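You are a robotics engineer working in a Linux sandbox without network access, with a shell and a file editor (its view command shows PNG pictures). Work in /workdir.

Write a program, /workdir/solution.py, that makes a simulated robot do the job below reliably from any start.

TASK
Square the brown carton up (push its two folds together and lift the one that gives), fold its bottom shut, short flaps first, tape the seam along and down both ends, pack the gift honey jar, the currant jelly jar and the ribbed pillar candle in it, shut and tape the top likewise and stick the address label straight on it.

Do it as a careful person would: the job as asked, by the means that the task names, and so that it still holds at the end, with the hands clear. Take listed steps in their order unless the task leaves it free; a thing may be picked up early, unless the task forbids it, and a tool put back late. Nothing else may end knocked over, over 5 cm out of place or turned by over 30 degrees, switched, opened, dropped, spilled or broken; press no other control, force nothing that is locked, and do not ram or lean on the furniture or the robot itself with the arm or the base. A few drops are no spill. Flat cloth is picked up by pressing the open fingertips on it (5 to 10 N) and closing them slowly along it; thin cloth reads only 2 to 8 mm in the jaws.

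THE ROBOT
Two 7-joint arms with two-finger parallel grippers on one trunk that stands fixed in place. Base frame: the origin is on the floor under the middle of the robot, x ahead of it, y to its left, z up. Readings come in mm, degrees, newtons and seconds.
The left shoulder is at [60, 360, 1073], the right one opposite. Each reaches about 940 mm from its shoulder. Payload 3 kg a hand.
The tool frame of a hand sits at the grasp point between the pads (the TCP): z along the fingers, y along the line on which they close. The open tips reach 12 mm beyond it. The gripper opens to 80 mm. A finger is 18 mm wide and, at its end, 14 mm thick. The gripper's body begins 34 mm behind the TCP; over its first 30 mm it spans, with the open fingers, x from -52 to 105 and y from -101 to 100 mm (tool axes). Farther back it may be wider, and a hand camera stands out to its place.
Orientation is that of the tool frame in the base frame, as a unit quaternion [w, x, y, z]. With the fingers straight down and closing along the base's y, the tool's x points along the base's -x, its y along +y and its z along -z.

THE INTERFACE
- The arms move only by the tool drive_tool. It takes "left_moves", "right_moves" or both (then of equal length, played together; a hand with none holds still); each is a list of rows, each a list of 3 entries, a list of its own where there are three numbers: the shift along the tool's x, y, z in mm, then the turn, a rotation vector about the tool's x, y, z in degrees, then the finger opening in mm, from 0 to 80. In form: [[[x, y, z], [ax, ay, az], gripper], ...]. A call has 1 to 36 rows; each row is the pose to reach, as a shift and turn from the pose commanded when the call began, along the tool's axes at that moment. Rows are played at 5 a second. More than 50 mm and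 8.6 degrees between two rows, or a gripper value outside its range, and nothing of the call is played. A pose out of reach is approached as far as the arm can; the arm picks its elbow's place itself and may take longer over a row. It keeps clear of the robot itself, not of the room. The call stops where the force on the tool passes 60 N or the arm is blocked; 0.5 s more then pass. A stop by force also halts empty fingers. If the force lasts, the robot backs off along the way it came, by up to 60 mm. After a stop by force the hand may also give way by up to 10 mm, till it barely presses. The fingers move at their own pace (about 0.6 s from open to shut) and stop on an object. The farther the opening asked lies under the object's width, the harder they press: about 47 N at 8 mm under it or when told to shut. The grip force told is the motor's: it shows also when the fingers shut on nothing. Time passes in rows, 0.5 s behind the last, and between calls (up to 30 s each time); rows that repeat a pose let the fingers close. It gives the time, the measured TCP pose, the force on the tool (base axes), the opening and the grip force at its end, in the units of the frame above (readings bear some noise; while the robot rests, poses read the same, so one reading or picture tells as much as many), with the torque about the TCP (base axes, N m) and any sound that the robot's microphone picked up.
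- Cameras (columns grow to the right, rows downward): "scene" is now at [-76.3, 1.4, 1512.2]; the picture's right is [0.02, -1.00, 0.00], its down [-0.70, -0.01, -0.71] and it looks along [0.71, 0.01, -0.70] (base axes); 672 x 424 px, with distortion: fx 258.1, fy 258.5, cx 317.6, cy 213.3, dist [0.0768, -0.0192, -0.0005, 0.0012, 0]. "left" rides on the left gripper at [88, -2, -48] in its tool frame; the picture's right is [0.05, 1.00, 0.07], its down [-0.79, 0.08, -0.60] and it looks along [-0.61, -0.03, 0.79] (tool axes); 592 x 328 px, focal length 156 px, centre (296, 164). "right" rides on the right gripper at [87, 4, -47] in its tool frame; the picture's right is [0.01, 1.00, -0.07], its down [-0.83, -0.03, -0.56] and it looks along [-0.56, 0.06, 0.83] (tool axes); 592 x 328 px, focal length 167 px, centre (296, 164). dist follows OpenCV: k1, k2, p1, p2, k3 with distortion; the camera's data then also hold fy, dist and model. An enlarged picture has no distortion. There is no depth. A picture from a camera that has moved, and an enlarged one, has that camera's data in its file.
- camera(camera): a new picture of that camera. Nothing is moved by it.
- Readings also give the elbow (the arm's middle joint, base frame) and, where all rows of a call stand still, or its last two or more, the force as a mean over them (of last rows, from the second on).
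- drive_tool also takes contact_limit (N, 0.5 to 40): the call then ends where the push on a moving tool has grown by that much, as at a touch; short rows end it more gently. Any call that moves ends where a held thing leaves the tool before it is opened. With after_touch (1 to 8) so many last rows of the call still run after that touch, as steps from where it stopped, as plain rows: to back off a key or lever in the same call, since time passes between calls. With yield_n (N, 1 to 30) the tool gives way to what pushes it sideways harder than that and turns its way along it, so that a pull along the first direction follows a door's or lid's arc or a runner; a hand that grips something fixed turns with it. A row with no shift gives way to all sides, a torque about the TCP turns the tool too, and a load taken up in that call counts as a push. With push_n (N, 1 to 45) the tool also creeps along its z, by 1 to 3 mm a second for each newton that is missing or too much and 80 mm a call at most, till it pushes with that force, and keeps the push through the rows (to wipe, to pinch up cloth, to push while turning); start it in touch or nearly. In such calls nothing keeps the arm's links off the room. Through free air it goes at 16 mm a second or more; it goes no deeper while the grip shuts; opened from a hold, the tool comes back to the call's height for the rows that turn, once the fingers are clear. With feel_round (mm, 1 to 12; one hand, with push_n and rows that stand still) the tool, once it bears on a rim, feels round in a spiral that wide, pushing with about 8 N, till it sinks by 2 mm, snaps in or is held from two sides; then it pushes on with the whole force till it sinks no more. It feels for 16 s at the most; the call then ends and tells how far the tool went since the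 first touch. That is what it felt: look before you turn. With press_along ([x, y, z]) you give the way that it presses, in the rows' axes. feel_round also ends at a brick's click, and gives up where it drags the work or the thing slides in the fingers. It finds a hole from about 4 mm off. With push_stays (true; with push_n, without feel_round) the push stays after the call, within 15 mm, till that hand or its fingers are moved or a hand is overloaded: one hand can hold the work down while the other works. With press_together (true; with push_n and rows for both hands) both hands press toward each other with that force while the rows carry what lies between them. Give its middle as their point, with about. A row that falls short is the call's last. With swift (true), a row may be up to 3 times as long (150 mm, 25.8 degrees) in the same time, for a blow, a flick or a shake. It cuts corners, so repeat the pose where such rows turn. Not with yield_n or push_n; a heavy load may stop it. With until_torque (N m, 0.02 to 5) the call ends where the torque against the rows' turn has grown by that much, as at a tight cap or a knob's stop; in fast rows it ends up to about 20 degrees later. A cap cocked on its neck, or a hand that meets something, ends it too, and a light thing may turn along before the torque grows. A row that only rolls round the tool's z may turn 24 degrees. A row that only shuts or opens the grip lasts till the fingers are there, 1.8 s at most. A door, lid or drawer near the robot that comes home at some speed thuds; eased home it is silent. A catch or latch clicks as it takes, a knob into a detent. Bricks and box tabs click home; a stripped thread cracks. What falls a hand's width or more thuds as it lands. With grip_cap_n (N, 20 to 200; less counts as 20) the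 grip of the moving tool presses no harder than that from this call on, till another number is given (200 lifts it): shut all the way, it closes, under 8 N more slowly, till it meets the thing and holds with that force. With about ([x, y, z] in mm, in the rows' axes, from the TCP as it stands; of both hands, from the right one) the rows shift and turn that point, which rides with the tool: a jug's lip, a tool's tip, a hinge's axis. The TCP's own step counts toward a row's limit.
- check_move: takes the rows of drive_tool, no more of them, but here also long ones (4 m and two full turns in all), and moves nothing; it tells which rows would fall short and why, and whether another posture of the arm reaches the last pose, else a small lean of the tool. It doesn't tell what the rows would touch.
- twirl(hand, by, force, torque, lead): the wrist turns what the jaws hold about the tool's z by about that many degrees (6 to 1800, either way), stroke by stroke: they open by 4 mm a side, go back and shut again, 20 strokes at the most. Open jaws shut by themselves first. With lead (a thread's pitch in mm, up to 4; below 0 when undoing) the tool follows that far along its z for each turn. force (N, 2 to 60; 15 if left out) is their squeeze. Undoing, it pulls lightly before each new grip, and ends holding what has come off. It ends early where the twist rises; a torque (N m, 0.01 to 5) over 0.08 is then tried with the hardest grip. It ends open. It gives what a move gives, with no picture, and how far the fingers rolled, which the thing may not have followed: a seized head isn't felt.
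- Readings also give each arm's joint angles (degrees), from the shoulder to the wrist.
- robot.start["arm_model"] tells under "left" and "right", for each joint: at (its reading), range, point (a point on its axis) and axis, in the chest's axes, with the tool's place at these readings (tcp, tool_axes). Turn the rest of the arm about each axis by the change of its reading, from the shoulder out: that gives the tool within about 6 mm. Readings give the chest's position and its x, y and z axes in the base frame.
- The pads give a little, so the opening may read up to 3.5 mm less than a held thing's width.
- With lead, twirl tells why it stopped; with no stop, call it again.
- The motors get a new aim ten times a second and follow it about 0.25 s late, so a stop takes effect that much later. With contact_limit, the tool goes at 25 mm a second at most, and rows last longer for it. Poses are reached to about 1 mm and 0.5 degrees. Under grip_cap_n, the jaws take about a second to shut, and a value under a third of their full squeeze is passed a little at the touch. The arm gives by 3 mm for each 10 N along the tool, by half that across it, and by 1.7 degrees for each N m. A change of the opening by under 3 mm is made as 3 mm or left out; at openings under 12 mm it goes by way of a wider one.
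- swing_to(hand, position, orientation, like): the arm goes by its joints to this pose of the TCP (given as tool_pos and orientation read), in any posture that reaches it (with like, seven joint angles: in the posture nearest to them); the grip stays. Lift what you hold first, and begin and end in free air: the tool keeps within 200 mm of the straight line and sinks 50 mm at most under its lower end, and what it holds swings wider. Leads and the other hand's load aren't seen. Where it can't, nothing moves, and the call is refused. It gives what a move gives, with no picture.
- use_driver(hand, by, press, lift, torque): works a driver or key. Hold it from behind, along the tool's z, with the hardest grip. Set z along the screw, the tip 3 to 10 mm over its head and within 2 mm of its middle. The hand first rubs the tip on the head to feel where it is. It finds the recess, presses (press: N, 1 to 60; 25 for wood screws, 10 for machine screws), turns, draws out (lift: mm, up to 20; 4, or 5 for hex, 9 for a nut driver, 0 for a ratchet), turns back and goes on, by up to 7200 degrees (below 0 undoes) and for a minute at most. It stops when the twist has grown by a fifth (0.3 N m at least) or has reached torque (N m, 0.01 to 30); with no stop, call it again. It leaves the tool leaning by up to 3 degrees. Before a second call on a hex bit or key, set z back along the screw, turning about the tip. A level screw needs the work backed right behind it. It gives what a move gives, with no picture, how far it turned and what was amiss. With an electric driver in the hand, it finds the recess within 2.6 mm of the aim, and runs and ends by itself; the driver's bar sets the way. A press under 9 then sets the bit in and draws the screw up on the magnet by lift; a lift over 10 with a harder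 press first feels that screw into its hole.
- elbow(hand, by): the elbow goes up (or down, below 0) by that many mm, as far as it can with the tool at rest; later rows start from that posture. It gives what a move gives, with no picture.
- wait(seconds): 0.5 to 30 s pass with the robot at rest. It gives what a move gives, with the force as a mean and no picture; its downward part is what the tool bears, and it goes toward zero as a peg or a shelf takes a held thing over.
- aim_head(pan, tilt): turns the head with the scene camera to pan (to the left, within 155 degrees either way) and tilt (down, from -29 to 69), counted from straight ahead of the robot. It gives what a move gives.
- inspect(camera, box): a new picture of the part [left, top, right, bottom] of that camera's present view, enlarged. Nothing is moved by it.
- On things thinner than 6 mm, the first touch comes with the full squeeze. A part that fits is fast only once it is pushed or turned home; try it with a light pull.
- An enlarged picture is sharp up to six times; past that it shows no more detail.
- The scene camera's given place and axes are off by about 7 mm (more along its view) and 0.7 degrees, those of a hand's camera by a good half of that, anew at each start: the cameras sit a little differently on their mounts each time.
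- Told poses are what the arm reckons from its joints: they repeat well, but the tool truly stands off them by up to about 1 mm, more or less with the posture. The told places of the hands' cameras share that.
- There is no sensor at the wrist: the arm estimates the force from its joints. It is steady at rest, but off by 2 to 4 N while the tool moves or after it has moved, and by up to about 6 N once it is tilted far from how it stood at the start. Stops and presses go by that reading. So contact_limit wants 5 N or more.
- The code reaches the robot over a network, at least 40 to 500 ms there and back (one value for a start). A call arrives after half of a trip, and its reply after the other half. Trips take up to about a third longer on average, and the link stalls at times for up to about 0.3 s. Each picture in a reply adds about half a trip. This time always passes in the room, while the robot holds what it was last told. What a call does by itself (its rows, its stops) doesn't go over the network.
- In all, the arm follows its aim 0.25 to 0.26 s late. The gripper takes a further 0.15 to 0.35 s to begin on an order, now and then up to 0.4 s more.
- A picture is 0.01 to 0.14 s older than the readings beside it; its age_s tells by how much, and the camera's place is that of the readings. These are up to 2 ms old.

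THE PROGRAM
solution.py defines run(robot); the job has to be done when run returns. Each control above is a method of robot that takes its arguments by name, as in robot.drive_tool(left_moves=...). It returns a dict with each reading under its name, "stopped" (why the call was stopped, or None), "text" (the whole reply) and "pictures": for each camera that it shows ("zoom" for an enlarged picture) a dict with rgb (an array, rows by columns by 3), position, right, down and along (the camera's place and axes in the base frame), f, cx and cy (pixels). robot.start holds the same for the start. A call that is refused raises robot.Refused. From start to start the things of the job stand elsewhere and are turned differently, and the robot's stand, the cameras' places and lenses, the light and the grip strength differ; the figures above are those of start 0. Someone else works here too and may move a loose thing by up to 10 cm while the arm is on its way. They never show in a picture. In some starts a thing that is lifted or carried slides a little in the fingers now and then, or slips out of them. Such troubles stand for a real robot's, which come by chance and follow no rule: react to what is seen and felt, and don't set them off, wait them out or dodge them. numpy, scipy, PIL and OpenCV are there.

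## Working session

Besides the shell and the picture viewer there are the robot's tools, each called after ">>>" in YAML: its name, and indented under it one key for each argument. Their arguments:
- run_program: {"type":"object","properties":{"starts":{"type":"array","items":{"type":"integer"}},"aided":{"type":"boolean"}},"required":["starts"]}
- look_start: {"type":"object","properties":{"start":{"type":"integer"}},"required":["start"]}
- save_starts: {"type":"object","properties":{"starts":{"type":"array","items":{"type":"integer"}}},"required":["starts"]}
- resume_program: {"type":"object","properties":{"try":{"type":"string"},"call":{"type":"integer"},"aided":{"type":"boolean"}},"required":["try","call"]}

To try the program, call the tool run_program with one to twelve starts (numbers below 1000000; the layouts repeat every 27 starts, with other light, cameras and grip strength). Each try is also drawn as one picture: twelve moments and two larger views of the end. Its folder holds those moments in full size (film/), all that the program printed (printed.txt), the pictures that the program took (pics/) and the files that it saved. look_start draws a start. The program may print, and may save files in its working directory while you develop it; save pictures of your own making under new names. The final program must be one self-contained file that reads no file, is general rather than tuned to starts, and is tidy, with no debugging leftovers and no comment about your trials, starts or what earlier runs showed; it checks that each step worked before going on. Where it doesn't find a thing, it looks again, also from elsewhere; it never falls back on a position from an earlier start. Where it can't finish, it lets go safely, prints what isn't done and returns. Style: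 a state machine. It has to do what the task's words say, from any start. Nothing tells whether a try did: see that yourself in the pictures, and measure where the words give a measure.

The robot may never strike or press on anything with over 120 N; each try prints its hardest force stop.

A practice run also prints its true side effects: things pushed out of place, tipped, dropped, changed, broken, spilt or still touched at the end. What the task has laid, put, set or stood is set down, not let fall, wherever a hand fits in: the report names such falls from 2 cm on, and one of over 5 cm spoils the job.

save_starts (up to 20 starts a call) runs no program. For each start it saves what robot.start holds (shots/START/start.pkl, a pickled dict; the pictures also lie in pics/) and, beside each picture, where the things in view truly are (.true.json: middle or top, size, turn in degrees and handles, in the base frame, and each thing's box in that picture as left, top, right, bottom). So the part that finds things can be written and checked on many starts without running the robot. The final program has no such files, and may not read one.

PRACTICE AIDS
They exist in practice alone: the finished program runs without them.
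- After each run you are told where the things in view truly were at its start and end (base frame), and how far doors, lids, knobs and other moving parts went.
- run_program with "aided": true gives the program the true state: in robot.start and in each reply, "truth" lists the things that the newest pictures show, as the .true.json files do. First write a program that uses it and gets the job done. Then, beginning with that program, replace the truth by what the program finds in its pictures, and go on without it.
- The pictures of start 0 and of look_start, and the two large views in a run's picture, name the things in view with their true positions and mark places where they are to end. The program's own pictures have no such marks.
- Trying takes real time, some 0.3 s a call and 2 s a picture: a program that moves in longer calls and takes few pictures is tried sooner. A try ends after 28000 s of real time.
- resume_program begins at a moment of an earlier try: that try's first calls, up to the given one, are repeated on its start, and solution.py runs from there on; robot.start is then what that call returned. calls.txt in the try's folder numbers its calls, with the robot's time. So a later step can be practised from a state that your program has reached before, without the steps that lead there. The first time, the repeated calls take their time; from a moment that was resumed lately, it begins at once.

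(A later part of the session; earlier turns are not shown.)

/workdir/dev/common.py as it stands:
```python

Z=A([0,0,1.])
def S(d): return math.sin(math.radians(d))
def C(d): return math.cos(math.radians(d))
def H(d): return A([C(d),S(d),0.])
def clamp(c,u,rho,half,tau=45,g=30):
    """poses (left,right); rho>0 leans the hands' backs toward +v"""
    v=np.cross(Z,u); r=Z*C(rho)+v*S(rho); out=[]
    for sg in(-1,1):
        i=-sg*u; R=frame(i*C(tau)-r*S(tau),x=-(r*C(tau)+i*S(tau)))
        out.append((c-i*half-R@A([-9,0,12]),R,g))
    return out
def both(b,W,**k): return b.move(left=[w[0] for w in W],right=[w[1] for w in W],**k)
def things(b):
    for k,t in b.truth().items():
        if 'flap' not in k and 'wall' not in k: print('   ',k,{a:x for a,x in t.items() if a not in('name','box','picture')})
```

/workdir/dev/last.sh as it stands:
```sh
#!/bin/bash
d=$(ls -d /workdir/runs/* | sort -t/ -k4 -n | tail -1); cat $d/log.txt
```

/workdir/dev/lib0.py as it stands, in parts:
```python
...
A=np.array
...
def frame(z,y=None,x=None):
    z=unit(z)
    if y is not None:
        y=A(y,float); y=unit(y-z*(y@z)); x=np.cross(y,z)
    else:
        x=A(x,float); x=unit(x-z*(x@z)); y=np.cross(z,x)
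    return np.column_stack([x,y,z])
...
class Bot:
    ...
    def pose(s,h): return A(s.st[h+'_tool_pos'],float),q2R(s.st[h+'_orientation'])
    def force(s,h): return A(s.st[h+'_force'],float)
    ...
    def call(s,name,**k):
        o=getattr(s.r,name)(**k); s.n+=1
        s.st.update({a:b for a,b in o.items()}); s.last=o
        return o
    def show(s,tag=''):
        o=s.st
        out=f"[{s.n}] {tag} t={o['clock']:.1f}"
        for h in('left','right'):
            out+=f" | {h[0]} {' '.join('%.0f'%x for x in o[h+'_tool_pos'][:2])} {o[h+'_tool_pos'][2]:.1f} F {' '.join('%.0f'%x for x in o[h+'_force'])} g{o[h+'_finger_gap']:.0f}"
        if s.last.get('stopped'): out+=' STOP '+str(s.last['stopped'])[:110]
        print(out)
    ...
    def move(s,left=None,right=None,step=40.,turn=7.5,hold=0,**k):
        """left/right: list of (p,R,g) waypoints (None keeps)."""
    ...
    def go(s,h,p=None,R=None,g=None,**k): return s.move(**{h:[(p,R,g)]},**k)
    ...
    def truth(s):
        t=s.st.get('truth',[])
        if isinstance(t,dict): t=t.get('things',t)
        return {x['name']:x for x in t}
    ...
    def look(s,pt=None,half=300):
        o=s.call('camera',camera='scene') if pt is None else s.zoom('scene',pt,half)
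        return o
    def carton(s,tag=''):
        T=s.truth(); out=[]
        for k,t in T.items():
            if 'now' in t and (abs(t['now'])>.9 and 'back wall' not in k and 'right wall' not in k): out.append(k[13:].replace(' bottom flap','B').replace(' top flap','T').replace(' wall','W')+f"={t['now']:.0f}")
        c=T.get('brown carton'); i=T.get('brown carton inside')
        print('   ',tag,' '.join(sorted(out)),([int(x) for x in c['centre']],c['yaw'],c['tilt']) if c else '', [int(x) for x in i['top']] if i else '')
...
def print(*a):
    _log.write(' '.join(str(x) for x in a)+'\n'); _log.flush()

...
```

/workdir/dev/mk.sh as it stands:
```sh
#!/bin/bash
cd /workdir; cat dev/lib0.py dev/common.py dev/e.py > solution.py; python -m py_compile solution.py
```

>>> resume_program:
  try: "017_start18"
  call: 16
  aided: true

```text
start 18: the program ran to its end; ended at 57 s after 14 calls; force stops 1, the hardest at 66 N; side effects: none; picture: runs/018_start18/film.png
truly, at the start (base frame, mm): brown carton middle [665.0, -23.0, 740.0], turned -82.0 degrees; gift honey jar middle [597.0, 284.0, 774.0], turned -7.0 degrees; brown carton inside top [623.0, -29.0, 822.0], turned -82.0 degrees; currant jelly jar middle [688.0, 265.0, 774.0], turned 118.0 degrees; ribbed pillar candle middle [762.0, 195.0, 769.0], turned -109.0 degrees; address label middle [863.0, 104.0, 814.0], turned -89.0 degrees; brown carton back bottom flap middle [600.0, -194.0, 750.0], turned to 0.0 degrees (shut 90.0, open 0.0); brown carton front bottom flap middle [577.0, -36.0, 740.0], turned to 0.0 degrees (shut 90.0, open 0.0); brown carton left bottom flap middle [576.0, -5.0, 747.0], turned to 0.0 degrees (shut 90.0, open 0.0); brown carton back wall middle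 [688.0, -181.0, 750.0], turned to 178.0 degrees (shut 90.0, open 0.0); brown carton left wall middle [660.0, 7.0, 747.0], turned to 2.0 degrees (shut 90.0, open 0.0); brown carton back top flap middle [775.0, -168.0, 750.0], turned to 0.0 degrees (shut 90.0, open 0.0); brown carton left top flap middle [744.0, 19.0, 747.0], turned to 0.0 degrees (shut 90.0, open 0.0); brown carton front top flap middle [753.0, -10.0, 740.0], turned to 0.0 degrees (shut 90.0, open 0.0); parcel string ball middle [775.0, 404.0, 769.0], turned -121.0 degrees
truly, at the end (base frame, mm): brown carton middle [493.0, -141.0, 861.0], turned -96.0 degrees; gift honey jar middle [597.0, 284.0, 774.0], turned -7.0 degrees; brown carton inside top [572.0, -150.0, 907.0], turned -96.0 degrees; currant jelly jar middle [688.0, 265.0, 774.0], turned 118.0 degrees; ribbed pillar candle middle [762.0, 195.0, 769.0], turned -109.0 degrees; address label middle [863.0, 104.0, 814.0], turned -89.0 degrees; brown carton left bottom flap middle [583.0, -34.0, 950.0], turned to 0.0 degrees (shut 90.0, open 0.0); brown carton right bottom flap middle [559.0, -257.0, 949.0], turned to -0.0 degrees (shut 90.0, open 0.0); brown carton back bottom flap middle [652.0, -151.0, 957.0], turned to 0.9 degrees (shut 90.0, open 0.0); brown carton left wall middle [587.0, -35.0, 865.0], turned to 92.7 degrees (shut 90.0, open 0.0); brown carton right wall middle [562.0, -257.0, 864.0], turned to 92.7 degrees (shut 90.0, open 0.0); brown carton back wall middle [656.0, -151.0, 868.0], turned to 87.3 degrees (shut 90.0, open 0.0); brown carton front bottom flap middle [489.0, -141.0, 950.0], turned to 0.0 degrees (shut 90.0, open 0.0); brown carton left top flap middle [590.0, -35.0, 780.0], turned to 1.0 degrees (shut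 90.0, open 0.0); brown carton right top flap middle [566.0, -257.0, 779.0], turned to -0.2 degrees (shut 90.0, open 0.0); brown carton back top flap middle [660.0, -151.0, 779.0], turned to 0.0 degrees (shut 90.0, open 0.0)
truly, parts that move: brown carton back bottom flap turns from 90 (shut) to 0 (open) degrees: 0 at the start, 0 to 0.9 on the way, 0.9 at the end; brown carton front bottom flap turns from 90 (shut) to 0 (open) degrees: 0 at the start, 0 to 0 on the way, 0 at the end; brown carton left bottom flap turns from 90 (shut) to 0 (open) degrees: 0 at the start, 0 to 0 on the way, 0 at the end; brown carton back wall turns from 90 (shut) to 0 (open) degrees: 178 at the start, 45 to 178 on the way, 87.3 at the end; brown carton left wall turns from 90 (shut) to 0 (open) degrees: 2 at the start, 2 to 135 on the way, 92.7 at the end; brown carton back top flap turns from 90 (shut) to 0 (open) degrees: 0 at the start, 0 to 0 on the way, 0 at the end; brown carton left top flap turns from 90 (shut) to 0 (open) degrees: 0 at the start, 0 to 1 on the way, 1 at the end; brown carton front top flap turns from 90 (shut) to 0 (open) degrees: 0 at the start, 0 to 1.3 on the way, 1.3 at the end
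```

```bash
cd /workdir && dev/last.sh | cut -c1-260 && python dev/mont.py -c 3 -w 500 last3
```

```text
    brown carton {'centre': [684.0, -148.0, 740.0], 'size': [220.0, 96.0, 4.0], 'yaw': -81.0, 'tilt': 0, 'foot_top_z': [739.0, 742.0]}
    gift honey jar {'centre': [597.0, 284.0, 774.0], 'size': [52.0, 52.0, 70.0], 'yaw': -7.0, 'tilt': 0, 'foot_top_z': [739.0, 809.0]}
    brown carton inside {'top': [642.0, -155.0, 822.0], 'size': [208.0, 148.0], 'yaw': -81.0}
    currant jelly jar {'centre': [688.0, 265.0, 774.0], 'size': [52.0, 52.0, 70.0], 'yaw': 118.0, 'tilt': 0, 'foot_top_z': [739.0, 809.0]}
    ribbed pillar candle {'centre': [762.0, 195.0, 769.0], 'size': [48.0, 48.0, 60.0], 'yaw': -109.0, 'tilt': 0, 'foot_top_z': [739.0, 799.0]}
    address label {'centre': [863.0, 104.0, 814.0], 'size': [76.0, 114.0, 0.0], 'yaw': -89.0, 'tilt': 0, 'foot_top_z': [813.0, 814.0]}
[3] beside t=39.5 | l 658 -2 846.2 F 0 1 0 g30 | r 704 -287 845.9 F -1 0 -1 g30
[6] 112 t=42.0 | l 662 -17 845.2 F -2 6 -1 g30 | r 702 -272 846.2 F -2 -4 -0 g30
     leftW=88 ([684, -141, 740], -79.0, 0) [642, -149, 822]
[7] 108 t=43.4 | l 662 -18 845.1 F -2 11 -2 g30 | r 702 -272 845.9 F 0 -8 -0 g30
     leftW=88 ([683, -142, 740], -80.0, 0) [642, -149, 822]
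[8] 105 t=44.7 | l 663 -18 844.5 F -2 15 -0 g30 | r 702 -272 845.9 F 1 -13 -0 g30
     leftW=89 ([682, -143, 740], -80.0, 0) [641, -150, 822]
[9] up t=46.9 | l 641 23 930.6 F -0 9 -2 g30 | r 678 -223 930.2 F 0 -8 -2 g30
     leftW=109 ([662, -131, 767], -86.0, 9) [630, -144, 852]
[10] turned t=50.2 | l 643 19 931.3 F -0 1 -1 g30 | r 681 -218 930.8 F -1 -3 -1 g30
     leftT=1 leftW=95 ([495, -145, 862], -97.0, 88) [574, -155, 907]
[12] down t=52.7 | l 662 18 871.6 F -1 1 -2 g30 | r 701 -218 871.6 F -0 -1 -1 g30
     frontT=1 leftT=1 leftW=93 ([493, -141, 861], -96.0, 88) [572, -150, 907]
[13] off t=56.4 | l 646 113 1072.2 F 0 2 -2 g30 | r 713 -312 1072.0 F -1 -0 1 g30
     leftT=1 leftW=93 ([493, -141, 861], -96.0, 88) [572, -150, 907]
    brown carton {'centre': [493.0, -141.0, 861.0], 'size': [220.0, 96.0, 4.0], 'yaw': -96.0, 'tilt': 88, 'foot_top_z': [813.0, 910.0]}
    gift honey jar {'centre': [597.0, 284.0, 774.0], 'size': [52.0, 52.0, 70.0], 'yaw': -7.0, 'tilt': 0, 'foot_top_z': [739.0, 809.0]}
    brown carton inside {'top': [572.0, -150.0, 907.0], 'size': [208.0, 148.0], 'yaw': -96.0}
    currant jelly jar {'centre': [688.0, 265.0, 774.0], 'size': [52.0, 52.0, 70.0], 'yaw': 118.0, 'tilt': 0, 'foot_top_z': [739.0, 809.0]}
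    ribbed pillar candle {'centre': [762.0, 195.0, 769.0], 'size': [48.0, 48.0, 60.0], 'yaw': -109.0, 'tilt': 0, 'foot_top_z': [739.0, 799.0]}
    address label {'centre': [863.0, 104.0, 814.0], 'size': [76.0, 114.0, 0.0], 'yaw': -89.0, 'tilt': 0, 'foot_top_z': [813.0, 814.0]}
    red tape gun {'centre': [784.0, -457.0, 768.0], 'size': [307.0, 125.0, 58.0], 'yaw': 49.0, 'tilt': 0, 'foot_top_z': [739.0, 797.0], 'handles': [[736.0, -539.0, 768.0]]}
[67.8, 16.0, -57.9, 113.3, 68.5, 60.9, -106.3] [-17.9, 26.8, 13.0, 86.9, 37.8, 82.4, -115.3]
/workdir/runs/018_start18 (1500, 313) ['028_zoom.png', '035_zoom.png', '039_zoom.png']
```

View /tmp/m.png

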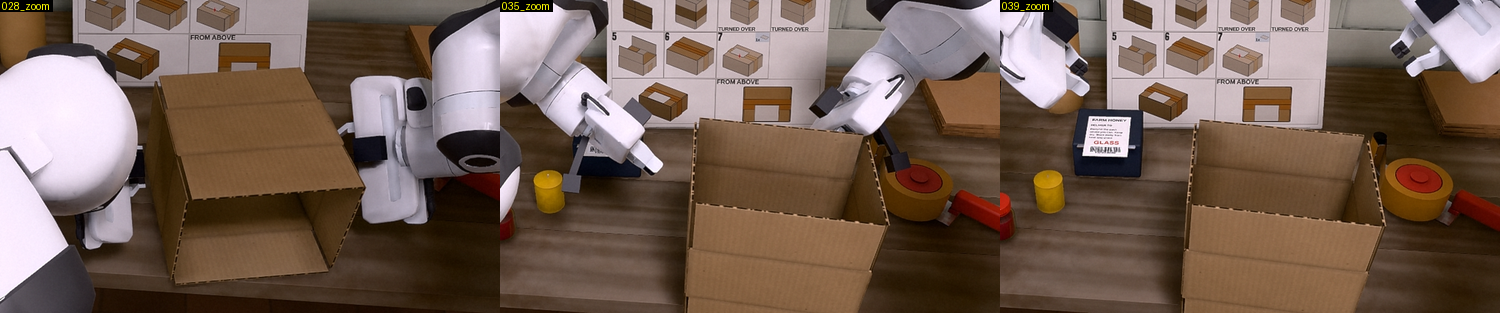

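View /workdir/runs/018_start18/film.png

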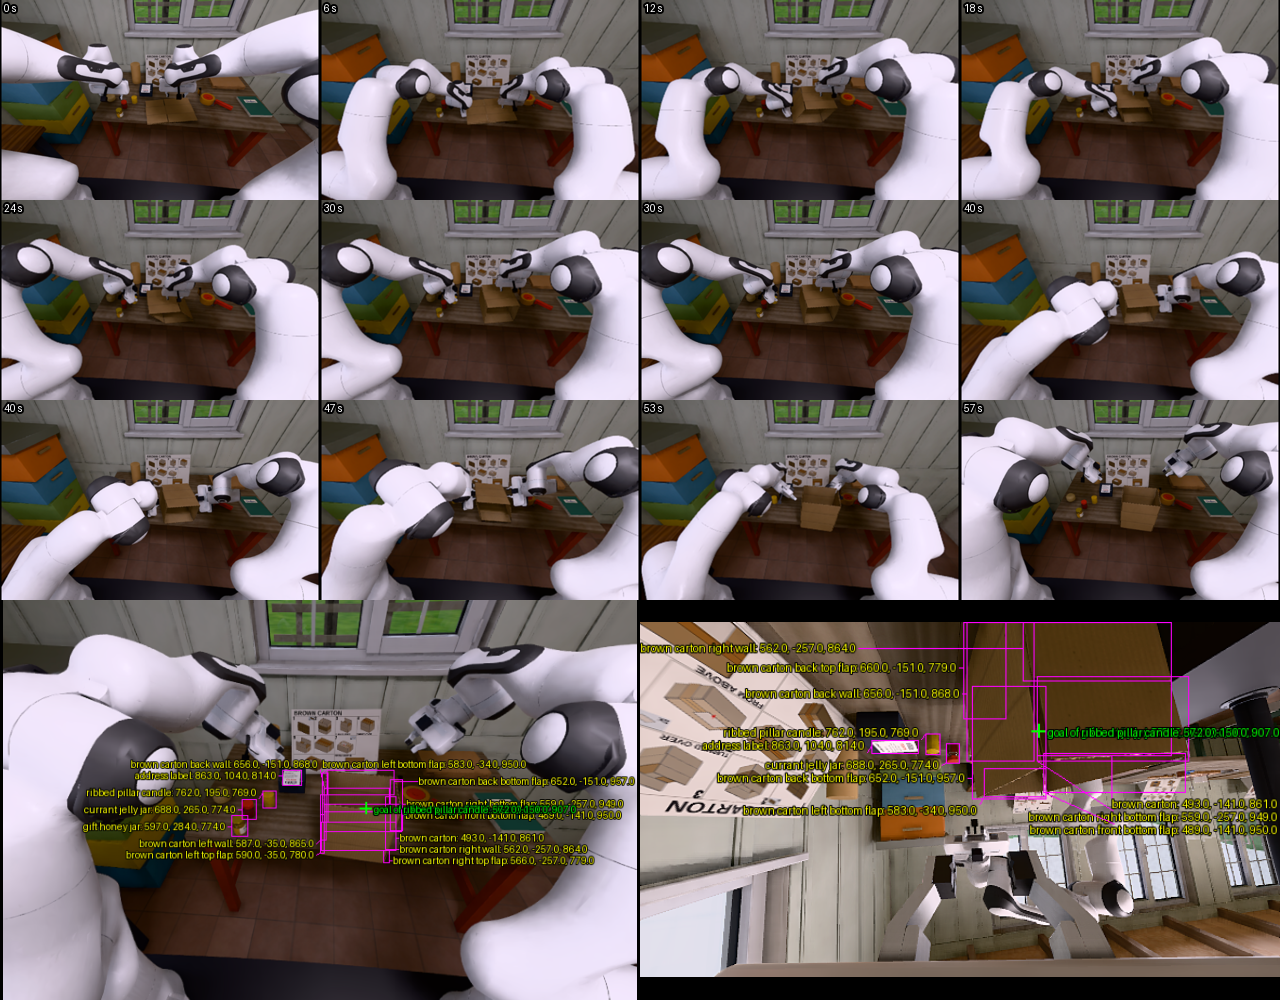

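```bash
cd /workdir && cat runs/018*/calls.txt | tail -15 | head -9 && cat > dev/e.py <<'EOF'
def run(robot):
    b=Bot(robot); b.call('camera',camera='scene')
    u=H(-81); ax=A([683.5,-148.4,739+105])-u*4
    b.cmd['left'],b.cmd['right']=b.pose('left'),b.pose('right')
    base=[b.cmd['left'],b.cmd['right']]
    both(b,[clamp(ax,u,-45,105)],step=6,hold=2); b.show(0); b.carton()
    b.call('camera',camera='left'); b.call('camera',camera='right')
    for dz in(4,8,12,20,30,50):
        both(b,[clamp(ax+Z*dz,u,-45,105)],step=4,hold=3); b.show(dz); b.carton()
    b.call('wait',seconds=3); b.show(); b.carton(); b.look(ax,300)
EOF
dev/mk.sh
```

```text
16 30.0 s drive_tool
17 30.2 s camera
18 31.5 s drive_tool
19 39.5 s drive_tool
20 39.8 s camera
21 40.2 s inspect
22 42.0 s drive_tool
23 43.4 s drive_tool
24 44.7 s drive_tool
```

>>> resume_program:
  try: "018_start18"
  call: 21
  aided: true

```text
start 18: the program ran to its end; ended at 59 s after 13 calls; force stops 0; side effects: parcel right is still touched; parcel left is still touched; picture: runs/019_start18/film.png
truly, at the start (base frame, mm): brown carton middle [665.0, -23.0, 740.0], turned -82.0 degrees; gift honey jar middle [597.0, 284.0, 774.0], turned -7.0 degrees; brown carton inside top [623.0, -29.0, 822.0], turned -82.0 degrees; currant jelly jar middle [688.0, 265.0, 774.0], turned 118.0 degrees; ribbed pillar candle middle [762.0, 195.0, 769.0], turned -109.0 degrees; address label middle [863.0, 104.0, 814.0], turned -89.0 degrees; brown carton back bottom flap middle [600.0, -194.0, 750.0], turned to 0.0 degrees (shut 90.0, open 0.0); brown carton front bottom flap middle [577.0, -36.0, 740.0], turned to 0.0 degrees (shut 90.0, open 0.0); brown carton left bottom flap middle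 [576.0, -5.0, 747.0], turned to 0.0 degrees (shut 90.0, open 0.0); brown carton back wall middle [688.0, -181.0, 750.0], turned to 178.0 degrees (shut 90.0, open 0.0); brown carton left wall middle [660.0, 7.0, 747.0], turned to 2.0 degrees (shut 90.0, open 0.0); brown carton back top flap middle [775.0, -168.0, 750.0], turned to 0.0 degrees (shut 90.0, open 0.0); brown carton left top flap middle [744.0, 19.0, 747.0], turned to 0.0 degrees (shut 90.0, open 0.0); brown carton front top flap middle [753.0, -10.0, 740.0], turned to 0.0 degrees (shut 90.0, open 0.0); parcel string ball middle [775.0, 404.0, 769.0], turned -121.0 degrees
truly, at the end (base frame, mm): brown carton middle [682.0, -143.0, 742.0], turned -80.0 degrees; brown carton right wall middle [701.0, -254.0, 826.0], turned to 88.3 degrees (shut 90.0, open 0.0); brown carton left wall middle [662.0, -34.0, 822.0], turned to 88.4 degrees (shut 90.0, open 0.0); brown carton right bottom flap middle [617.0, -269.0, 826.0], turned to -0.0 degrees (shut 90.0, open 0.0); brown carton left top flap middle [746.0, -19.0, 822.0], turned to -0.0 degrees (shut 90.0, open 0.0); brown carton right top flap middle [785.0, -239.0, 826.0], turned to -0.0 degrees (shut 90.0, open 0.0); brown carton left bottom flap middle [579.0, -48.0, 822.0], turned to -0.0 degrees (shut 90.0, open 0.0); brown carton back wall middle [682.0, -145.0, 906.0], turned to 91.7 degrees (shut 90.0, open 0.0); brown carton back top flap middle [769.0, -129.0, 906.0], turned to 0.0 degrees (shut 90.0, open 0.0); brown carton back bottom flap middle [594.0, -160.0, 906.0], turned to 0.0 degrees (shut 90.0, open 0.0); brown carton front top flap middle [769.0, -128.0, 742.0], turned to 0.0 degrees (shut 90.0, open 0.0); brown carton front bottom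 flap middle [594.0, -158.0, 742.0], turned to 0.0 degrees (shut 90.0, open 0.0); red tape gun middle [784.0, -457.0, 768.0], turned 49.0 degrees; carton leaflet middle [1091.0, -88.0, 871.0], turned -87.0 degrees
truly, parts that move: brown carton back bottom flap turns from 90 (shut) to 0 (open) degrees: 0 at the start, 0 to 0 on the way, 0 at the end; brown carton front bottom flap turns from 90 (shut) to 0 (open) degrees: 0 at the start, 0 to 0 on the way, 0 at the end; brown carton left bottom flap turns from 90 (shut) to 0 (open) degrees: 0 at the start, 0 to 0 on the way, -0 at the end; brown carton back wall turns from 90 (shut) to 0 (open) degrees: 178 at the start, 91.7 to 178 on the way, 91.7 at the end; brown carton left wall turns from 90 (shut) to 0 (open) degrees: 2 at the start, 2 to 88.4 on the way, 88.4 at the end; brown carton back top flap turns from 90 (shut) to 0 (open) degrees: 0 at the start, 0 to 0 on the way, 0 at the end; brown carton left top flap turns from 90 (shut) to 0 (open) degrees: 0 at the start, 0 to 0 on the way, -0 at the end; brown carton front top flap turns from 90 (shut) to 0 (open) degrees: 0 at the start, 0 to 0 on the way, 0 at the end
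```

```bash
cd /workdir && dev/last.sh | cut -c1-260 && python dev/mont.py -c 3 -w 500 last3
```

```text
[2] 0 t=42.8 | l 664 -18 844.7 F -2 14 -0 g30 | r 702 -272 846.0 F 0 -13 -0 g30
     leftW=88 ([681, -143, 742], -80.0, 1) [639, -149, 823]
[5] 4 t=45.1 | l 663 -18 848.5 F -2 15 -1 g30 | r 702 -272 850.1 F 1 -13 -1 g30
     leftW=88 ([681, -143, 742], -80.0, 1) 
[6] 8 t=46.6 | l 663 -18 853.0 F -2 15 -1 g30 | r 702 -272 853.7 F -0 -13 -2 g30
     leftW=88 ([681, -143, 742], -80.0, 1) 
[7] 12 t=48.2 | l 663 -18 856.6 F -4 16 -2 g30 | r 701 -272 857.9 F 1 -13 -1 g30
     leftW=88 ([681, -143, 742], -80.0, 1) 
[8] 20 t=49.9 | l 663 -18 864.6 F -3 14 -2 g30 | r 702 -272 866.0 F 0 -12 -2 g30
     leftW=88 ([681, -143, 742], -80.0, 1) 
[9] 30 t=51.8 | l 663 -18 874.7 F -4 15 -2 g30 | r 702 -272 876.5 F 0 -13 -2 g30
     leftW=88 ([681, -143, 742], -81.0, 1) 
[10] 50 t=54.2 | l 664 -18 894.9 F -3 16 -2 g30 | r 702 -272 895.4 F 2 -12 -1 g30
     leftW=88 ([682, -143, 742], -80.0, 1) 
[11]  t=57.9 | l 664 -18 894.9 F -3 16 -2 g30 | r 702 -272 895.3 F 2 -12 -1 g30
     leftW=88 ([682, -143, 742], -80.0, 1) 
/workdir/runs/019_start18 (1500, 315) ['034_right.png', '045_scene.png', '046_zoom.png']
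```

View /tmp/m.png

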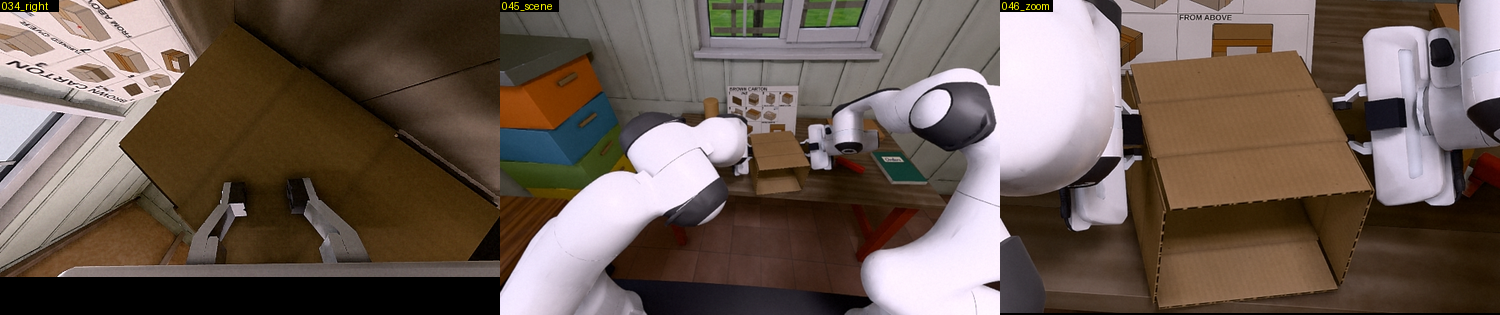

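```bash
cd /workdir && cat > dev/e.py <<'EOF'
def run(robot):
    b=Bot(robot)
    T=b.truth(); zt=T['brown carton inside']['top'][2]-83; c=T['brown carton inside']
    u=H(c['yaw']); v=np.cross(Z,u); c0=A(c['top'])+42*v; c0[2]=zt
    def drag(h,pt,R,g,tip,d,tag,depth=5):
        p=pt-R@A(tip)
        b.move(**{h:[(p+Z*60,R,g),(p+Z*5,R,g)]},hold=1); f0=b.force(h)
        b.move(**{h:[(p-Z*depth,R,g)]},step=4,hold=2); out=[b.force(h)-f0]
        for s in(20,-20,0):
            b.move(**{h:[(p-Z*depth+d*s,R,g)]},step=8,hold=1); out.append(b.force(h)-f0)
        print(tag,[(round(f@d,1),round(f[2],1)) for f in out]); b.carton()
        b.move(**{h:[(p+Z*60,R,g)]})
    tb=c0-u*200
    for tl in(0,3,10,45):
        R=frame(-Z*C(tl)+u*S(tl),x=-u); drag('left',tb,R,30,[-9 if tl else 0,0,12],v,f'table tilt {tl}')
    for tl in(0,3,10,45):
        R=frame(-Z*C(tl)+u*S(tl),x=-u); drag('left',c0+Z*12,R,30,[-9 if tl else 0,0,12],v,f'carton tilt {tl}')
    R=frame(-Z*C(8)+u*S(8),y=u); drag('left',c0+Z*12,R,30,[0,-29,12],v,'carton side 8')
    R=frame(-Z,y=u); p=c0+u*170+Z*(12+12-8)
    b.move(right=[(p+Z*100,R,40),(p+Z*15,R,40)]); b.move(right=[(p,R,40)],step=4,hold=2); b.show()
    for tl in(0,10,45):
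        R=frame(-Z*C(tl)+u*S(tl),x=-u); drag('left',c0-u*60+Z*12,R,30,[-9 if tl else 0,0,12],v,f'held carton tilt {tl}',3); b.show()
EOF
dev/mk.sh
```

```text
(no output)
```

>>> run_program:
  starts: [18]
  aided: true

```text
start 18: the program ran to its end; ended at 133 s after 74 calls; force stops 9, the hardest at 143 N; side effects: none; picture: runs/020_start18/film.png
truly, at the start (base frame, mm): brown carton middle [665.0, -23.0, 740.0], turned -82.0 degrees; gift honey jar middle [597.0, 284.0, 774.0], turned -7.0 degrees; brown carton inside top [623.0, -29.0, 822.0], turned -82.0 degrees; currant jelly jar middle [688.0, 265.0, 774.0], turned 118.0 degrees; ribbed pillar candle middle [762.0, 195.0, 769.0], turned -109.0 degrees; address label middle [863.0, 104.0, 814.0], turned -89.0 degrees; brown carton back bottom flap middle [600.0, -194.0, 750.0], turned to 0.0 degrees (shut 90.0, open 0.0); brown carton front bottom flap middle [577.0, -36.0, 740.0], turned to 0.0 degrees (shut 90.0, open 0.0); brown carton left bottom flap middle [576.0, -5.0, 747.0], turned to 0.0 degrees (shut 90.0, open 0.0); brown carton back wall middle [688.0, -181.0, 750.0], turned to 178.0 degrees (shut 90.0, open 0.0); brown carton left wall middle [660.0, 7.0, 747.0], turned to 2.0 degrees (shut 90.0, open 0.0); brown carton back top flap middle [775.0, -168.0, 750.0], turned to 0.0 degrees (shut 90.0, open 0.0); brown carton left top flap middle [744.0, 19.0, 747.0], turned to 0.0 degrees (shut 90.0, open 0.0); brown carton front top flap middle [753.0, -10.0, 740.0], turned to 0.0 degrees (shut 90.0, open 0.0); parcel string ball middle [775.0, 404.0, 769.0], turned -121.0 degrees
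truly, at the end (base frame, mm): brown carton middle [665.0, -23.0, 740.0], turned -82.0 degrees; gift honey jar middle [573.0, 292.0, 774.0], turned -15.0 degrees; brown carton inside top [623.0, -29.0, 822.0], turned -82.0 degrees; currant jelly jar middle [689.0, 297.0, 774.0], turned 126.0 degrees; ribbed pillar candle middle [778.0, 193.0, 769.0], turned -111.0 degrees; address label middle [863.0, 104.0, 814.0], turned -89.0 degrees; brown carton back bottom flap middle [600.0, -194.0, 750.0], turned to 0.0 degrees (shut 90.0, open 0.0); brown carton left wall middle [660.0, 7.0, 747.0], turned to 2.0 degrees (shut 90.0, open 0.0); brown carton back wall middle [688.0, -181.0, 750.0], turned to 178.0 degrees (shut 90.0, open 0.0); brown carton left top flap middle [744.0, 19.0, 747.0], turned to 0.0 degrees (shut 90.0, open 0.0); brown carton left bottom flap middle [576.0, -5.0, 747.0], turned to 0.0 degrees (shut 90.0, open 0.0); brown carton front top flap middle [753.0, -10.0, 740.0], turned to 0.0 degrees (shut 90.0, open 0.0); brown carton front bottom flap middle [577.0, -36.0, 740.0], turned to 0.0 degrees (shut 90.0, open 0.0); brown carton back top flap middle [775.0, -168.0, 750.0], turned to 0.0 degrees (shut 90.0, open 0.0); label feeder middle [889.0, 104.0, 776.0], turned -89.0 degrees; red tape gun middle [784.0, -457.0, 768.0], turned 49.0 degrees
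truly, parts that move: brown carton back bottom flap turns from 90 (shut) to 0 (open) degrees: 0 at the start, 0 to 0 on the way, 0 at the end; brown carton front bottom flap turns from 90 (shut) to 0 (open) degrees: 0 at the start, 0 to 0 on the way, 0 at the end; brown carton left bottom flap turns from 90 (shut) to 0 (open) degrees: 0 at the start, 0 to 0 on the way, 0 at the end; brown carton back wall turns from 90 (shut) to 0 (open) degrees: 178 at the start, 178 to 178 on the way, 178 at the end; brown carton left wall turns from 90 (shut) to 0 (open) degrees: 2 at the start, 2 to 2 on the way, 2 at the end; brown carton back top flap turns from 90 (shut) to 0 (open) degrees: 0 at the start, 0 to 0 on the way, 0 at the end; brown carton left top flap turns from 90 (shut) to 0 (open) degrees: 0 at the start, 0 to 0 on the way, 0 at the end; brown carton front top flap turns from 90 (shut) to 0 (open) degrees: 0 at the start, 0 to 0 on the way, 0 at the end
```

```bash
cd /workdir && dev/last.sh | sed 's/np.float64//g' | cut -c1-260
```

```text
table tilt 0 [((-5.5), (11.7)), ((-6.5), (11.3)), ((7.8), (9.0)), ((-2.0), (1.2))]
     leftW=2 ([665, -23, 740], -82.0, 0) [623, -29, 822]
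table tilt 3 [((-2.6), (14.1)), ((-7.4), (15.5)), ((10.1), (9.9)), ((-6.7), (15.7))]
     leftW=2 ([665, -23, 740], -82.0, 0) [623, -29, 822]
table tilt 10 [((-7.3), (16.9)), ((0.1), (2.7)), ((14.1), (12.9)), ((-0.4), (0.4))]
     leftW=2 ([665, -23, 740], -82.0, 0) [623, -29, 822]
table tilt 45 [((-4.6), (43.5)), ((1.8), (-4.5)), ((3.4), (-3.5)), ((1.1), (-4.5))]
     leftW=2 ([665, -23, 740], -82.0, 0) [623, -29, 822]
carton tilt 0 [((-0.0), (1.3)), ((-1.1), (-0.4)), ((-0.1), (-1.0)), ((-0.1), (2.1))]
     leftW=2 ([665, -23, 740], -82.0, 0) [623, -29, 822]
carton tilt 3 [((-1.0), (0.2)), ((-1.4), (-0.3)), ((1.0), (1.0)), ((-0.9), (1.7))]
     leftW=2 ([665, -23, 740], -82.0, 0) [623, -29, 822]
carton tilt 10 [((-1.0), (0.9)), ((-1.3), (-0.5)), ((-0.7), (-0.2)), ((-2.0), (-0.5))]
     leftW=2 ([665, -23, 740], -82.0, 0) [623, -29, 822]
carton tilt 45 [((0.5), (-0.8)), ((-1.3), (-0.9)), ((0.8), (-0.2)), ((0.2), (-1.3))]
     leftW=2 ([665, -23, 740], -82.0, 0) [623, -29, 822]
carton side 8 [((1.4), (0.4)), ((0.5), (-0.7)), ((2.0), (-1.1)), ((0.7), (-1.2))]
     leftW=2 ([665, -23, 740], -82.0, 0) [623, -29, 822]
[56]  t=101.5 | l 680 -20 876.0 F 1 1 1 g30 | r 634 -162 878.1 F 0 3 -1 g40 STOP stopped in row 12 (right hand): the force on the tool passed its limit at 60 N (the readings are from after th
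held carton tilt 0 [((-0.2), (0.9)), ((-0.5), (0.4)), ((0.1), (-0.3)), ((-0.8), (0.2))]
     leftW=2 ([665, -23, 740], -82.0, 0) [623, -29, 822]
[62]  t=113.1 | l 656 62 876.4 F -1 -0 -0 g30 | r 634 -164 878.3 F 2 1 1 g40
held carton tilt 10 [((0.6), (0.2)), ((-0.8), (-0.4)), ((0.9), (0.1)), ((0.0), (-0.6))]
     leftW=2 ([665, -23, 740], -82.0, 0) [623, -29, 822]
[68]  t=122.6 | l 653 72 873.8 F -0 0 -2 g30 | r 634 -163 878.4 F 0 -0 0 g40
held carton tilt 45 [((1.0), (-0.4)), ((1.4), (0.3)), ((1.7), (0.0)), ((-0.3), (-0.8))]
     leftW=2 ([665, -23, 740], -82.0, 0) [623, -29, 822]
[74]  t=132.6 | l 651 76 866.6 F -1 1 -1 g30 | r 634 -164 878.3 F 0 -1 0 g40
```

```bash
cd /workdir && cat > dev/e.py <<'EOF'
def run(robot):
    b=Bot(robot)
    T=b.truth(); zt=T['brown carton inside']['top'][2]-83; c=T['brown carton inside']
    u=H(c['yaw']); v=np.cross(Z,u); c0=A(c['top'])+42*v; c0[2]=zt
    def drag(h,pt,R,g,tip,d,tag,depth=6):
        p=pt-R@A(tip)
        b.move(**{h:[(p+Z*60,R,g),(p+Z*5,R,g)]},hold=1); f0=b.force(h)
        b.move(**{h:[(p-Z*depth,R,g)]},step=4,hold=2); out=[b.force(h)-f0]; z=b.pose(h)[0][2]-p[2]
        for s in(25,-25,0):
            b.move(**{h:[(p-Z*depth+d*s,R,g)]},step=8,hold=1); out.append(b.force(h)-f0)
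            if s==25: b.carton()
        print(tag,round(z,1),[('%.1f'%(f@d),'%.1f'%f[2]) for f in out])
        b.move(**{h:[(p+Z*60,R,g)]})
    b.go('right',b.cmd['right'][0]+A([0,-150,0]))
    for tl in(0,3,10,45):
        R=frame(-Z*C(tl)+u*S(tl),x=-u); drag('left',c0+Z*7.4,R,30,[-9 if tl else 0,0,12],v,f'carton tilt {tl}')
    R=frame(-Z*C(8)+u*S(8),y=u); drag('left',c0+Z*7.4,R,30,[0,-29,12],v,'carton side 8')
    drag('left',c0+Z*7.4,frame(-Z,x=-u),0,[0,0,12],v,'shut')
EOF
dev/mk.sh
```

```text
(no output)
```

>>> run_program:
  starts: [18]
  aided: true

```text
start 18: the program ran to its end; ended at 72 s after 37 calls; force stops 2, the hardest at 82 N; side effects: none; picture: runs/021_start18/film.png
truly, at the start (base frame, mm): brown carton middle [665.0, -23.0, 740.0], turned -82.0 degrees; gift honey jar middle [597.0, 284.0, 774.0], turned -7.0 degrees; brown carton inside top [623.0, -29.0, 822.0], turned -82.0 degrees; currant jelly jar middle [688.0, 265.0, 774.0], turned 118.0 degrees; ribbed pillar candle middle [762.0, 195.0, 769.0], turned -109.0 degrees; address label middle [863.0, 104.0, 814.0], turned -89.0 degrees; brown carton back bottom flap middle [600.0, -194.0, 750.0], turned to 0.0 degrees (shut 90.0, open 0.0); brown carton front bottom flap middle [577.0, -36.0, 740.0], turned to 0.0 degrees (shut 90.0, open 0.0); brown carton left bottom flap middle [576.0, -5.0, 747.0], turned to 0.0 degrees (shut 90.0, open 0.0); brown carton back wall middle [688.0, -181.0, 750.0], turned to 178.0 degrees (shut 90.0, open 0.0); brown carton left wall middle [660.0, 7.0, 747.0], turned to 2.0 degrees (shut 90.0, open 0.0); brown carton back top flap middle [775.0, -168.0, 750.0], turned to 0.0 degrees (shut 90.0, open 0.0);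 brown carton left top flap middle [744.0, 19.0, 747.0], turned to 0.0 degrees (shut 90.0, open 0.0); brown carton front top flap middle [753.0, -10.0, 740.0], turned to 0.0 degrees (shut 90.0, open 0.0); parcel string ball middle [775.0, 404.0, 769.0], turned -121.0 degrees
truly, at the end (base frame, mm): brown carton middle [691.0, -20.0, 740.0], turned -77.0 degrees; gift honey jar middle [597.0, 284.0, 774.0], turned -7.0 degrees; brown carton inside top [650.0, -30.0, 822.0], turned -77.0 degrees; currant jelly jar middle [688.0, 265.0, 774.0], turned 118.0 degrees; ribbed pillar candle middle [762.0, 195.0, 769.0], turned -109.0 degrees; address label middle [863.0, 104.0, 814.0], turned -89.0 degrees; brown carton left wall middle [684.0, 9.0, 747.0], turned to 2.0 degrees (shut 90.0, open 0.0); brown carton left bottom flap middle [601.0, -10.0, 747.0], turned to 0.2 degrees (shut 90.0, open 0.0); brown carton front bottom flap middle [604.0, -40.0, 740.0], turned to 0.0 degrees (shut 90.0, open 0.0); brown carton left top flap middle [767.0, 28.0, 747.0], turned to 0.0 degrees (shut 90.0, open 0.0); brown carton front top flap middle [778.0, -1.0, 740.0], turned to 0.0 degrees (shut 90.0, open 0.0); brown carton back wall middle [726.0, -176.0, 750.0], turned to 178.0 degrees (shut 90.0, open 0.0); brown carton back bottom flap middle [639.0, -196.0, 750.0], turned to 0.0 degrees (shut 90.0, open 0.0); brown carton back top flap middle [813.0, -157.0, 750.0], turned to 0.0 degrees (shut 90.0, open 0.0); label feeder middle [889.0, 104.0, 776.0], turned -89.0 degrees; red tape gun middle [784.0, -457.0, 768.0], turned 49.0 degrees
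truly, parts that move: brown carton back bottom flap turns from 90 (shut) to 0 (open) degrees: 0 at the start, 0 to 0 on the way, 0 at the end; brown carton front bottom flap turns from 90 (shut) to 0 (open) degrees: 0 at the start, 0 to 0 on the way, 0 at the end; brown carton left bottom flap turns from 90 (shut) to 0 (open) degrees: 0 at the start, 0 to 0.3 on the way, 0.2 at the end; brown carton back wall turns from 90 (shut) to 0 (open) degrees: 178 at the start, 178 to 178 on the way, 178 at the end; brown carton left wall turns from 90 (shut) to 0 (open) degrees: 2 at the start, 2 to 2 on the way, 2 at the end; brown carton back top flap turns from 90 (shut) to 0 (open) degrees: 0 at the start, 0 to 0 on the way, 0 at the end; brown carton left top flap turns from 90 (shut) to 0 (open) degrees: 0 at the start, 0 to 0 on the way, 0 at the end; brown carton front top flap turns from 90 (shut) to 0 (open) degrees: 0 at the start, 0 to 0 on the way, 0 at the end
```

```bash
cd /workdir && dev/last.sh | sed 's/np.float64//g' | cut -c1-260
```

```text
     leftW=2 ([669, -23, 740], -82.0, 0) [627, -29, 822]
carton tilt 0 3.6 [('-5.3', '16.1'), ('-7.1', '14.7'), ('5.7', '13.0'), ('-7.7', '13.8')]
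     leftW=2 ([673, -23, 740], -82.0, 0) [632, -29, 822]
carton tilt 3 3.7 [('-4.5', '17.6'), ('-6.3', '17.2'), ('5.5', '15.2'), ('-6.5', '18.6')]
     leftW=2 ([684, -24, 740], -82.0, 0) [642, -30, 822]
carton tilt 10 5.9 [('-6.8', '20.3'), ('-7.7', '18.3'), ('6.2', '15.9'), ('-6.6', '19.8')]
     leftW=2 ([701, -22, 740], -83.0, 0) [659, -27, 822]
carton tilt 45 15.7 [('-9.3', '41.8'), ('1.3', '2.7'), ('23.6', '39.2'), ('-16.8', '49.7')]
     leftW=2 ([715, -17, 740], -81.0, 0) [674, -23, 822]
carton side 8 2.4 [('-3.3', '18.1'), ('-5.2', '16.3'), ('7.5', '15.0'), ('-4.2', '17.5')]
     leftW=2 ([714, -17, 740], -79.0, 0) [673, -25, 822]
shut 3.4 [('-4.2', '17.7'), ('-6.0', '16.5'), ('11.4', '16.5'), ('-5.0', '18.2')]
```

```bash
cd /workdir && cat > dev/e.py <<'EOF'
def run(robot):
    b=Bot(robot)
    T=b.truth(); zt=T['brown carton inside']['top'][2]-83; c=T['brown carton inside']
    u=H(c['yaw']); v=np.cross(Z,u); c0=A(c['top'])+42*v; c0[2]=zt
    def drag(h,pt,R,g,tip,d,tag,depth=4):
        p=pt-R@A(tip)
        b.move(**{h:[(p+Z*60,R,g),(p+Z*12,R,g)]},hold=1); f0=b.force(h)
        b.move(**{h:[(p-Z*5,R,g)]},step=2,contact_limit=6); z=b.pose(h)[0][2]-p[2]; fz=(b.force(h)-f0)[2]; p=p+Z*z
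        b.move(**{h:[(p-Z*depth,R,g)]},step=4,hold=2); out=[b.force(h)-f0]; x0=b.truth()['brown carton inside']['top'][0]
        for s in(20,-20,0):
            b.move(**{h:[(p-Z*depth+d*s,R,g)]},step=8,hold=1); out.append(b.force(h)-f0)
            if s==20: x1=b.truth()['brown carton inside']['top'][0]
        print(tag,round(z,1),round(fz,1),[('%.1f'%(f@d),'%.1f'%f[2]) for f in out],'moved',x1-x0)
        b.move(**{h:[(p+Z*60,R,g)]})
    b.go('right',b.cmd['right'][0]+A([0,-150,0]))
    pt=c0-u*30+Z*10
    for tl in(0,10,20,30,38,45):
        R=frame(-Z*C(tl)-u*S(tl),x=-u); drag('left',pt,R,30,[-9 if tl else 0,0,12],v,f'carton tilt {tl}')
    for tl in(15,28):
        R=frame(-Z*C(tl)+u*S(tl),x=-u); drag('left',pt,R,30,[9,0,12],v,f'cam side tilt {tl}')
    R=frame(-Z*C(20)+u*S(20),y=u); drag('left',pt,R,30,[0,-29,12],v,'carton side 20')
EOF
dev/mk.sh
```

```text
(no output)
```

>>> run_program:
  starts: [18]
  aided: true

```text
start 18: the program ran to its end; ended at 116 s after 64 calls; force stops 0; side effects: none; picture: runs/022_start18/film.png
truly, at the start (base frame, mm): brown carton middle [665.0, -23.0, 740.0], turned -82.0 degrees; gift honey jar middle [597.0, 284.0, 774.0], turned -7.0 degrees; brown carton inside top [623.0, -29.0, 822.0], turned -82.0 degrees; currant jelly jar middle [688.0, 265.0, 774.0], turned 118.0 degrees; ribbed pillar candle middle [762.0, 195.0, 769.0], turned -109.0 degrees; address label middle [863.0, 104.0, 814.0], turned -89.0 degrees; brown carton back bottom flap middle [600.0, -194.0, 750.0], turned to 0.0 degrees (shut 90.0, open 0.0); brown carton front bottom flap middle [577.0, -36.0, 740.0], turned to 0.0 degrees (shut 90.0, open 0.0); brown carton left bottom flap middle [576.0, -5.0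, 747.0], turned to 0.0 degrees (shut 90.0, open 0.0); brown carton back wall middle [688.0, -181.0, 750.0], turned to 178.0 degrees (shut 90.0, open 0.0); brown carton left wall middle [660.0, 7.0, 747.0], turned to 2.0 degrees (shut 90.0, open 0.0); brown carton back top flap middle [775.0, -168.0, 750.0], turned to 0.0 degrees (shut 90.0, open 0.0); brown carton left top flap middle [744.0, 19.0, 747.0], turned to 0.0 degrees (shut 90.0, open 0.0); brown carton front top flap middle [753.0, -10.0, 740.0], turned to 0.0 degrees (shut 90.0, open 0.0); parcel string ball middle [775.0, 404.0, 769.0], turned -121.0 degrees
truly, at the end (base frame, mm): brown carton middle [636.0, -25.0, 740.0], turned -79.0 degrees; gift honey jar middle [597.0, 284.0, 774.0], turned -7.0 degrees; brown carton inside top [595.0, -33.0, 822.0], turned -79.0 degrees; currant jelly jar middle [688.0, 265.0, 774.0], turned 118.0 degrees; ribbed pillar candle middle [762.0, 195.0, 769.0], turned -109.0 degrees; address label middle [863.0, 104.0, 814.0], turned -89.0 degrees; brown carton left wall middle [630.0, 5.0, 747.0], turned to 2.0 degrees (shut 90.0, open 0.0); brown carton left bottom flap middle [547.0, -12.0, 747.0], turned to 0.0 degrees (shut 90.0, open 0.0); brown carton left top flap middle [714.0, 21.0, 747.0], turned to 0.0 degrees (shut 90.0, open 0.0); brown carton front bottom flap middle [549.0, -42.0, 740.0], turned to 0.0 degrees (shut 90.0, open 0.0); brown carton front top flap middle [723.0, -8.0, 740.0], turned to 0.0 degrees (shut 90.0, open 0.0); brown carton back wall middle [667.0, -182.0, 750.0], turned to 178.0 degrees (shut 90.0, open 0.0); brown carton back bottom flap middle [580.0, -199.0, 750.0], turned to 0.0 degrees (shut 90.0, open 0.0); brown carton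 back top flap middle [754.0, -165.0, 750.0], turned to 0.0 degrees (shut 90.0, open 0.0); label feeder middle [889.0, 104.0, 776.0], turned -89.0 degrees; red tape gun middle [784.0, -457.0, 768.0], turned 49.0 degrees
truly, parts that move: brown carton back bottom flap turns from 90 (shut) to 0 (open) degrees: 0 at the start, 0 to 0 on the way, 0 at the end; brown carton front bottom flap turns from 90 (shut) to 0 (open) degrees: 0 at the start, 0 to 0 on the way, 0 at the end; brown carton left bottom flap turns from 90 (shut) to 0 (open) degrees: 0 at the start, 0 to 0 on the way, 0 at the end; brown carton back wall turns from 90 (shut) to 0 (open) degrees: 178 at the start, 178 to 178 on the way, 178 at the end; brown carton left wall turns from 90 (shut) to 0 (open) degrees: 2 at the start, 2 to 2 on the way, 2 at the end; brown carton back top flap turns from 90 (shut) to 0 (open) degrees: 0 at the start, 0 to 0 on the way, 0 at the end; brown carton left top flap turns from 90 (shut) to 0 (open) degrees: 0 at the start, 0 to 0 on the way, 0 at the end; brown carton front top flap turns from 90 (shut) to 0 (open) degrees: 0 at the start, 0 to 0 on the way, 0 at the end
```

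```bash
cd /workdir && dev/last.sh | sed 's/np.float64//g' | cut -c1-260
```

```text
carton tilt 0 0.4 -0.4 [('-1.0', '5.8'), ('-4.1', '5.3'), ('1.7', '3.9'), ('-1.8', '5.3')] moved 4.0
carton tilt 10 0.0 2.0 [('-2.2', '8.5'), ('-3.7', '7.9'), ('1.0', '6.8'), ('-5.3', '8.5')] moved 5.0
carton tilt 20 0.1 0.2 [('-2.3', '7.0'), ('-4.0', '8.3'), ('0.8', '7.2'), ('-4.0', '8.0')] moved 4.0
carton tilt 30 0.1 -0.2 [('1.9', '6.5'), ('-1.4', '7.1'), ('4.0', '6.2'), ('-2.4', '6.2')] moved 3.0
carton tilt 38 0.1 0.6 [('-0.7', '8.5'), ('-0.6', '6.5'), ('4.0', '7.5'), ('-2.9', '8.7')] moved 2.0
carton tilt 45 7.5 0.5 [('-0.8', '0.8'), ('-0.7', '0.8'), ('-0.8', '0.4'), ('-1.8', '-0.1')] moved 0.0
cam side tilt 15 7.5 1.1 [('-0.2', '0.8'), ('-0.9', '-0.1'), ('-0.5', '0.9'), ('0.1', '1.2')] moved 0.0
cam side tilt 28 7.7 -0.2 [('-0.0', '-1.5'), ('0.7', '-1.4'), ('0.9', '-0.5'), ('0.0', '-2.1')] moved 0.0
carton side 20 7.7 -0.5 [('-0.0', '-0.2'), ('1.6', '0.6'), ('1.2', '1.5'), ('0.3', '0.4')] moved 0.0
```

```bash
cd /workdir && sed -n 35,48p runs/022*/calls.txt | tr '\n' ';' && cat > dev/e.py <<'EOF'
def run(robot):
    b=Bot(robot); h='left'
    p,R=b.pose(h); print(p,b.force(h))
    for i in range(4):
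        o=b.move(left=[(b.cmd[h][0]-Z*17,)],step=2,contact_limit=6); print(o['stopped']); b.show()
    print(o['text'])
    p=b.cmd[h][0]; v=H(8)
    b.move(left=[(p-Z*5,)],step=4,hold=2); b.show()
    for s in(20,-20,0):
        b.move(left=[(p-Z*5+v*s,)],step=8,hold=1); b.show(); b.carton()
    b.look(p,120); b.call('camera',camera='left')
EOF
dev/mk.sh
```

```text
35 62.2 s drive_tool;36 63.4 s drive_tool;37 64.9 s drive_tool;38 67.5 s drive_tool;39 69.5 s drive_tool;40 70.4 s drive_tool;41 72.3 s drive_tool;42 73.9 s drive_tool;43 75.3 s drive_tool;44 78.3 s drive_tool;45 80.8 s drive_tool;46 82.6 s drive_tool;47 84.1 s drive_tool;48 86.0 s drive_tool;
```

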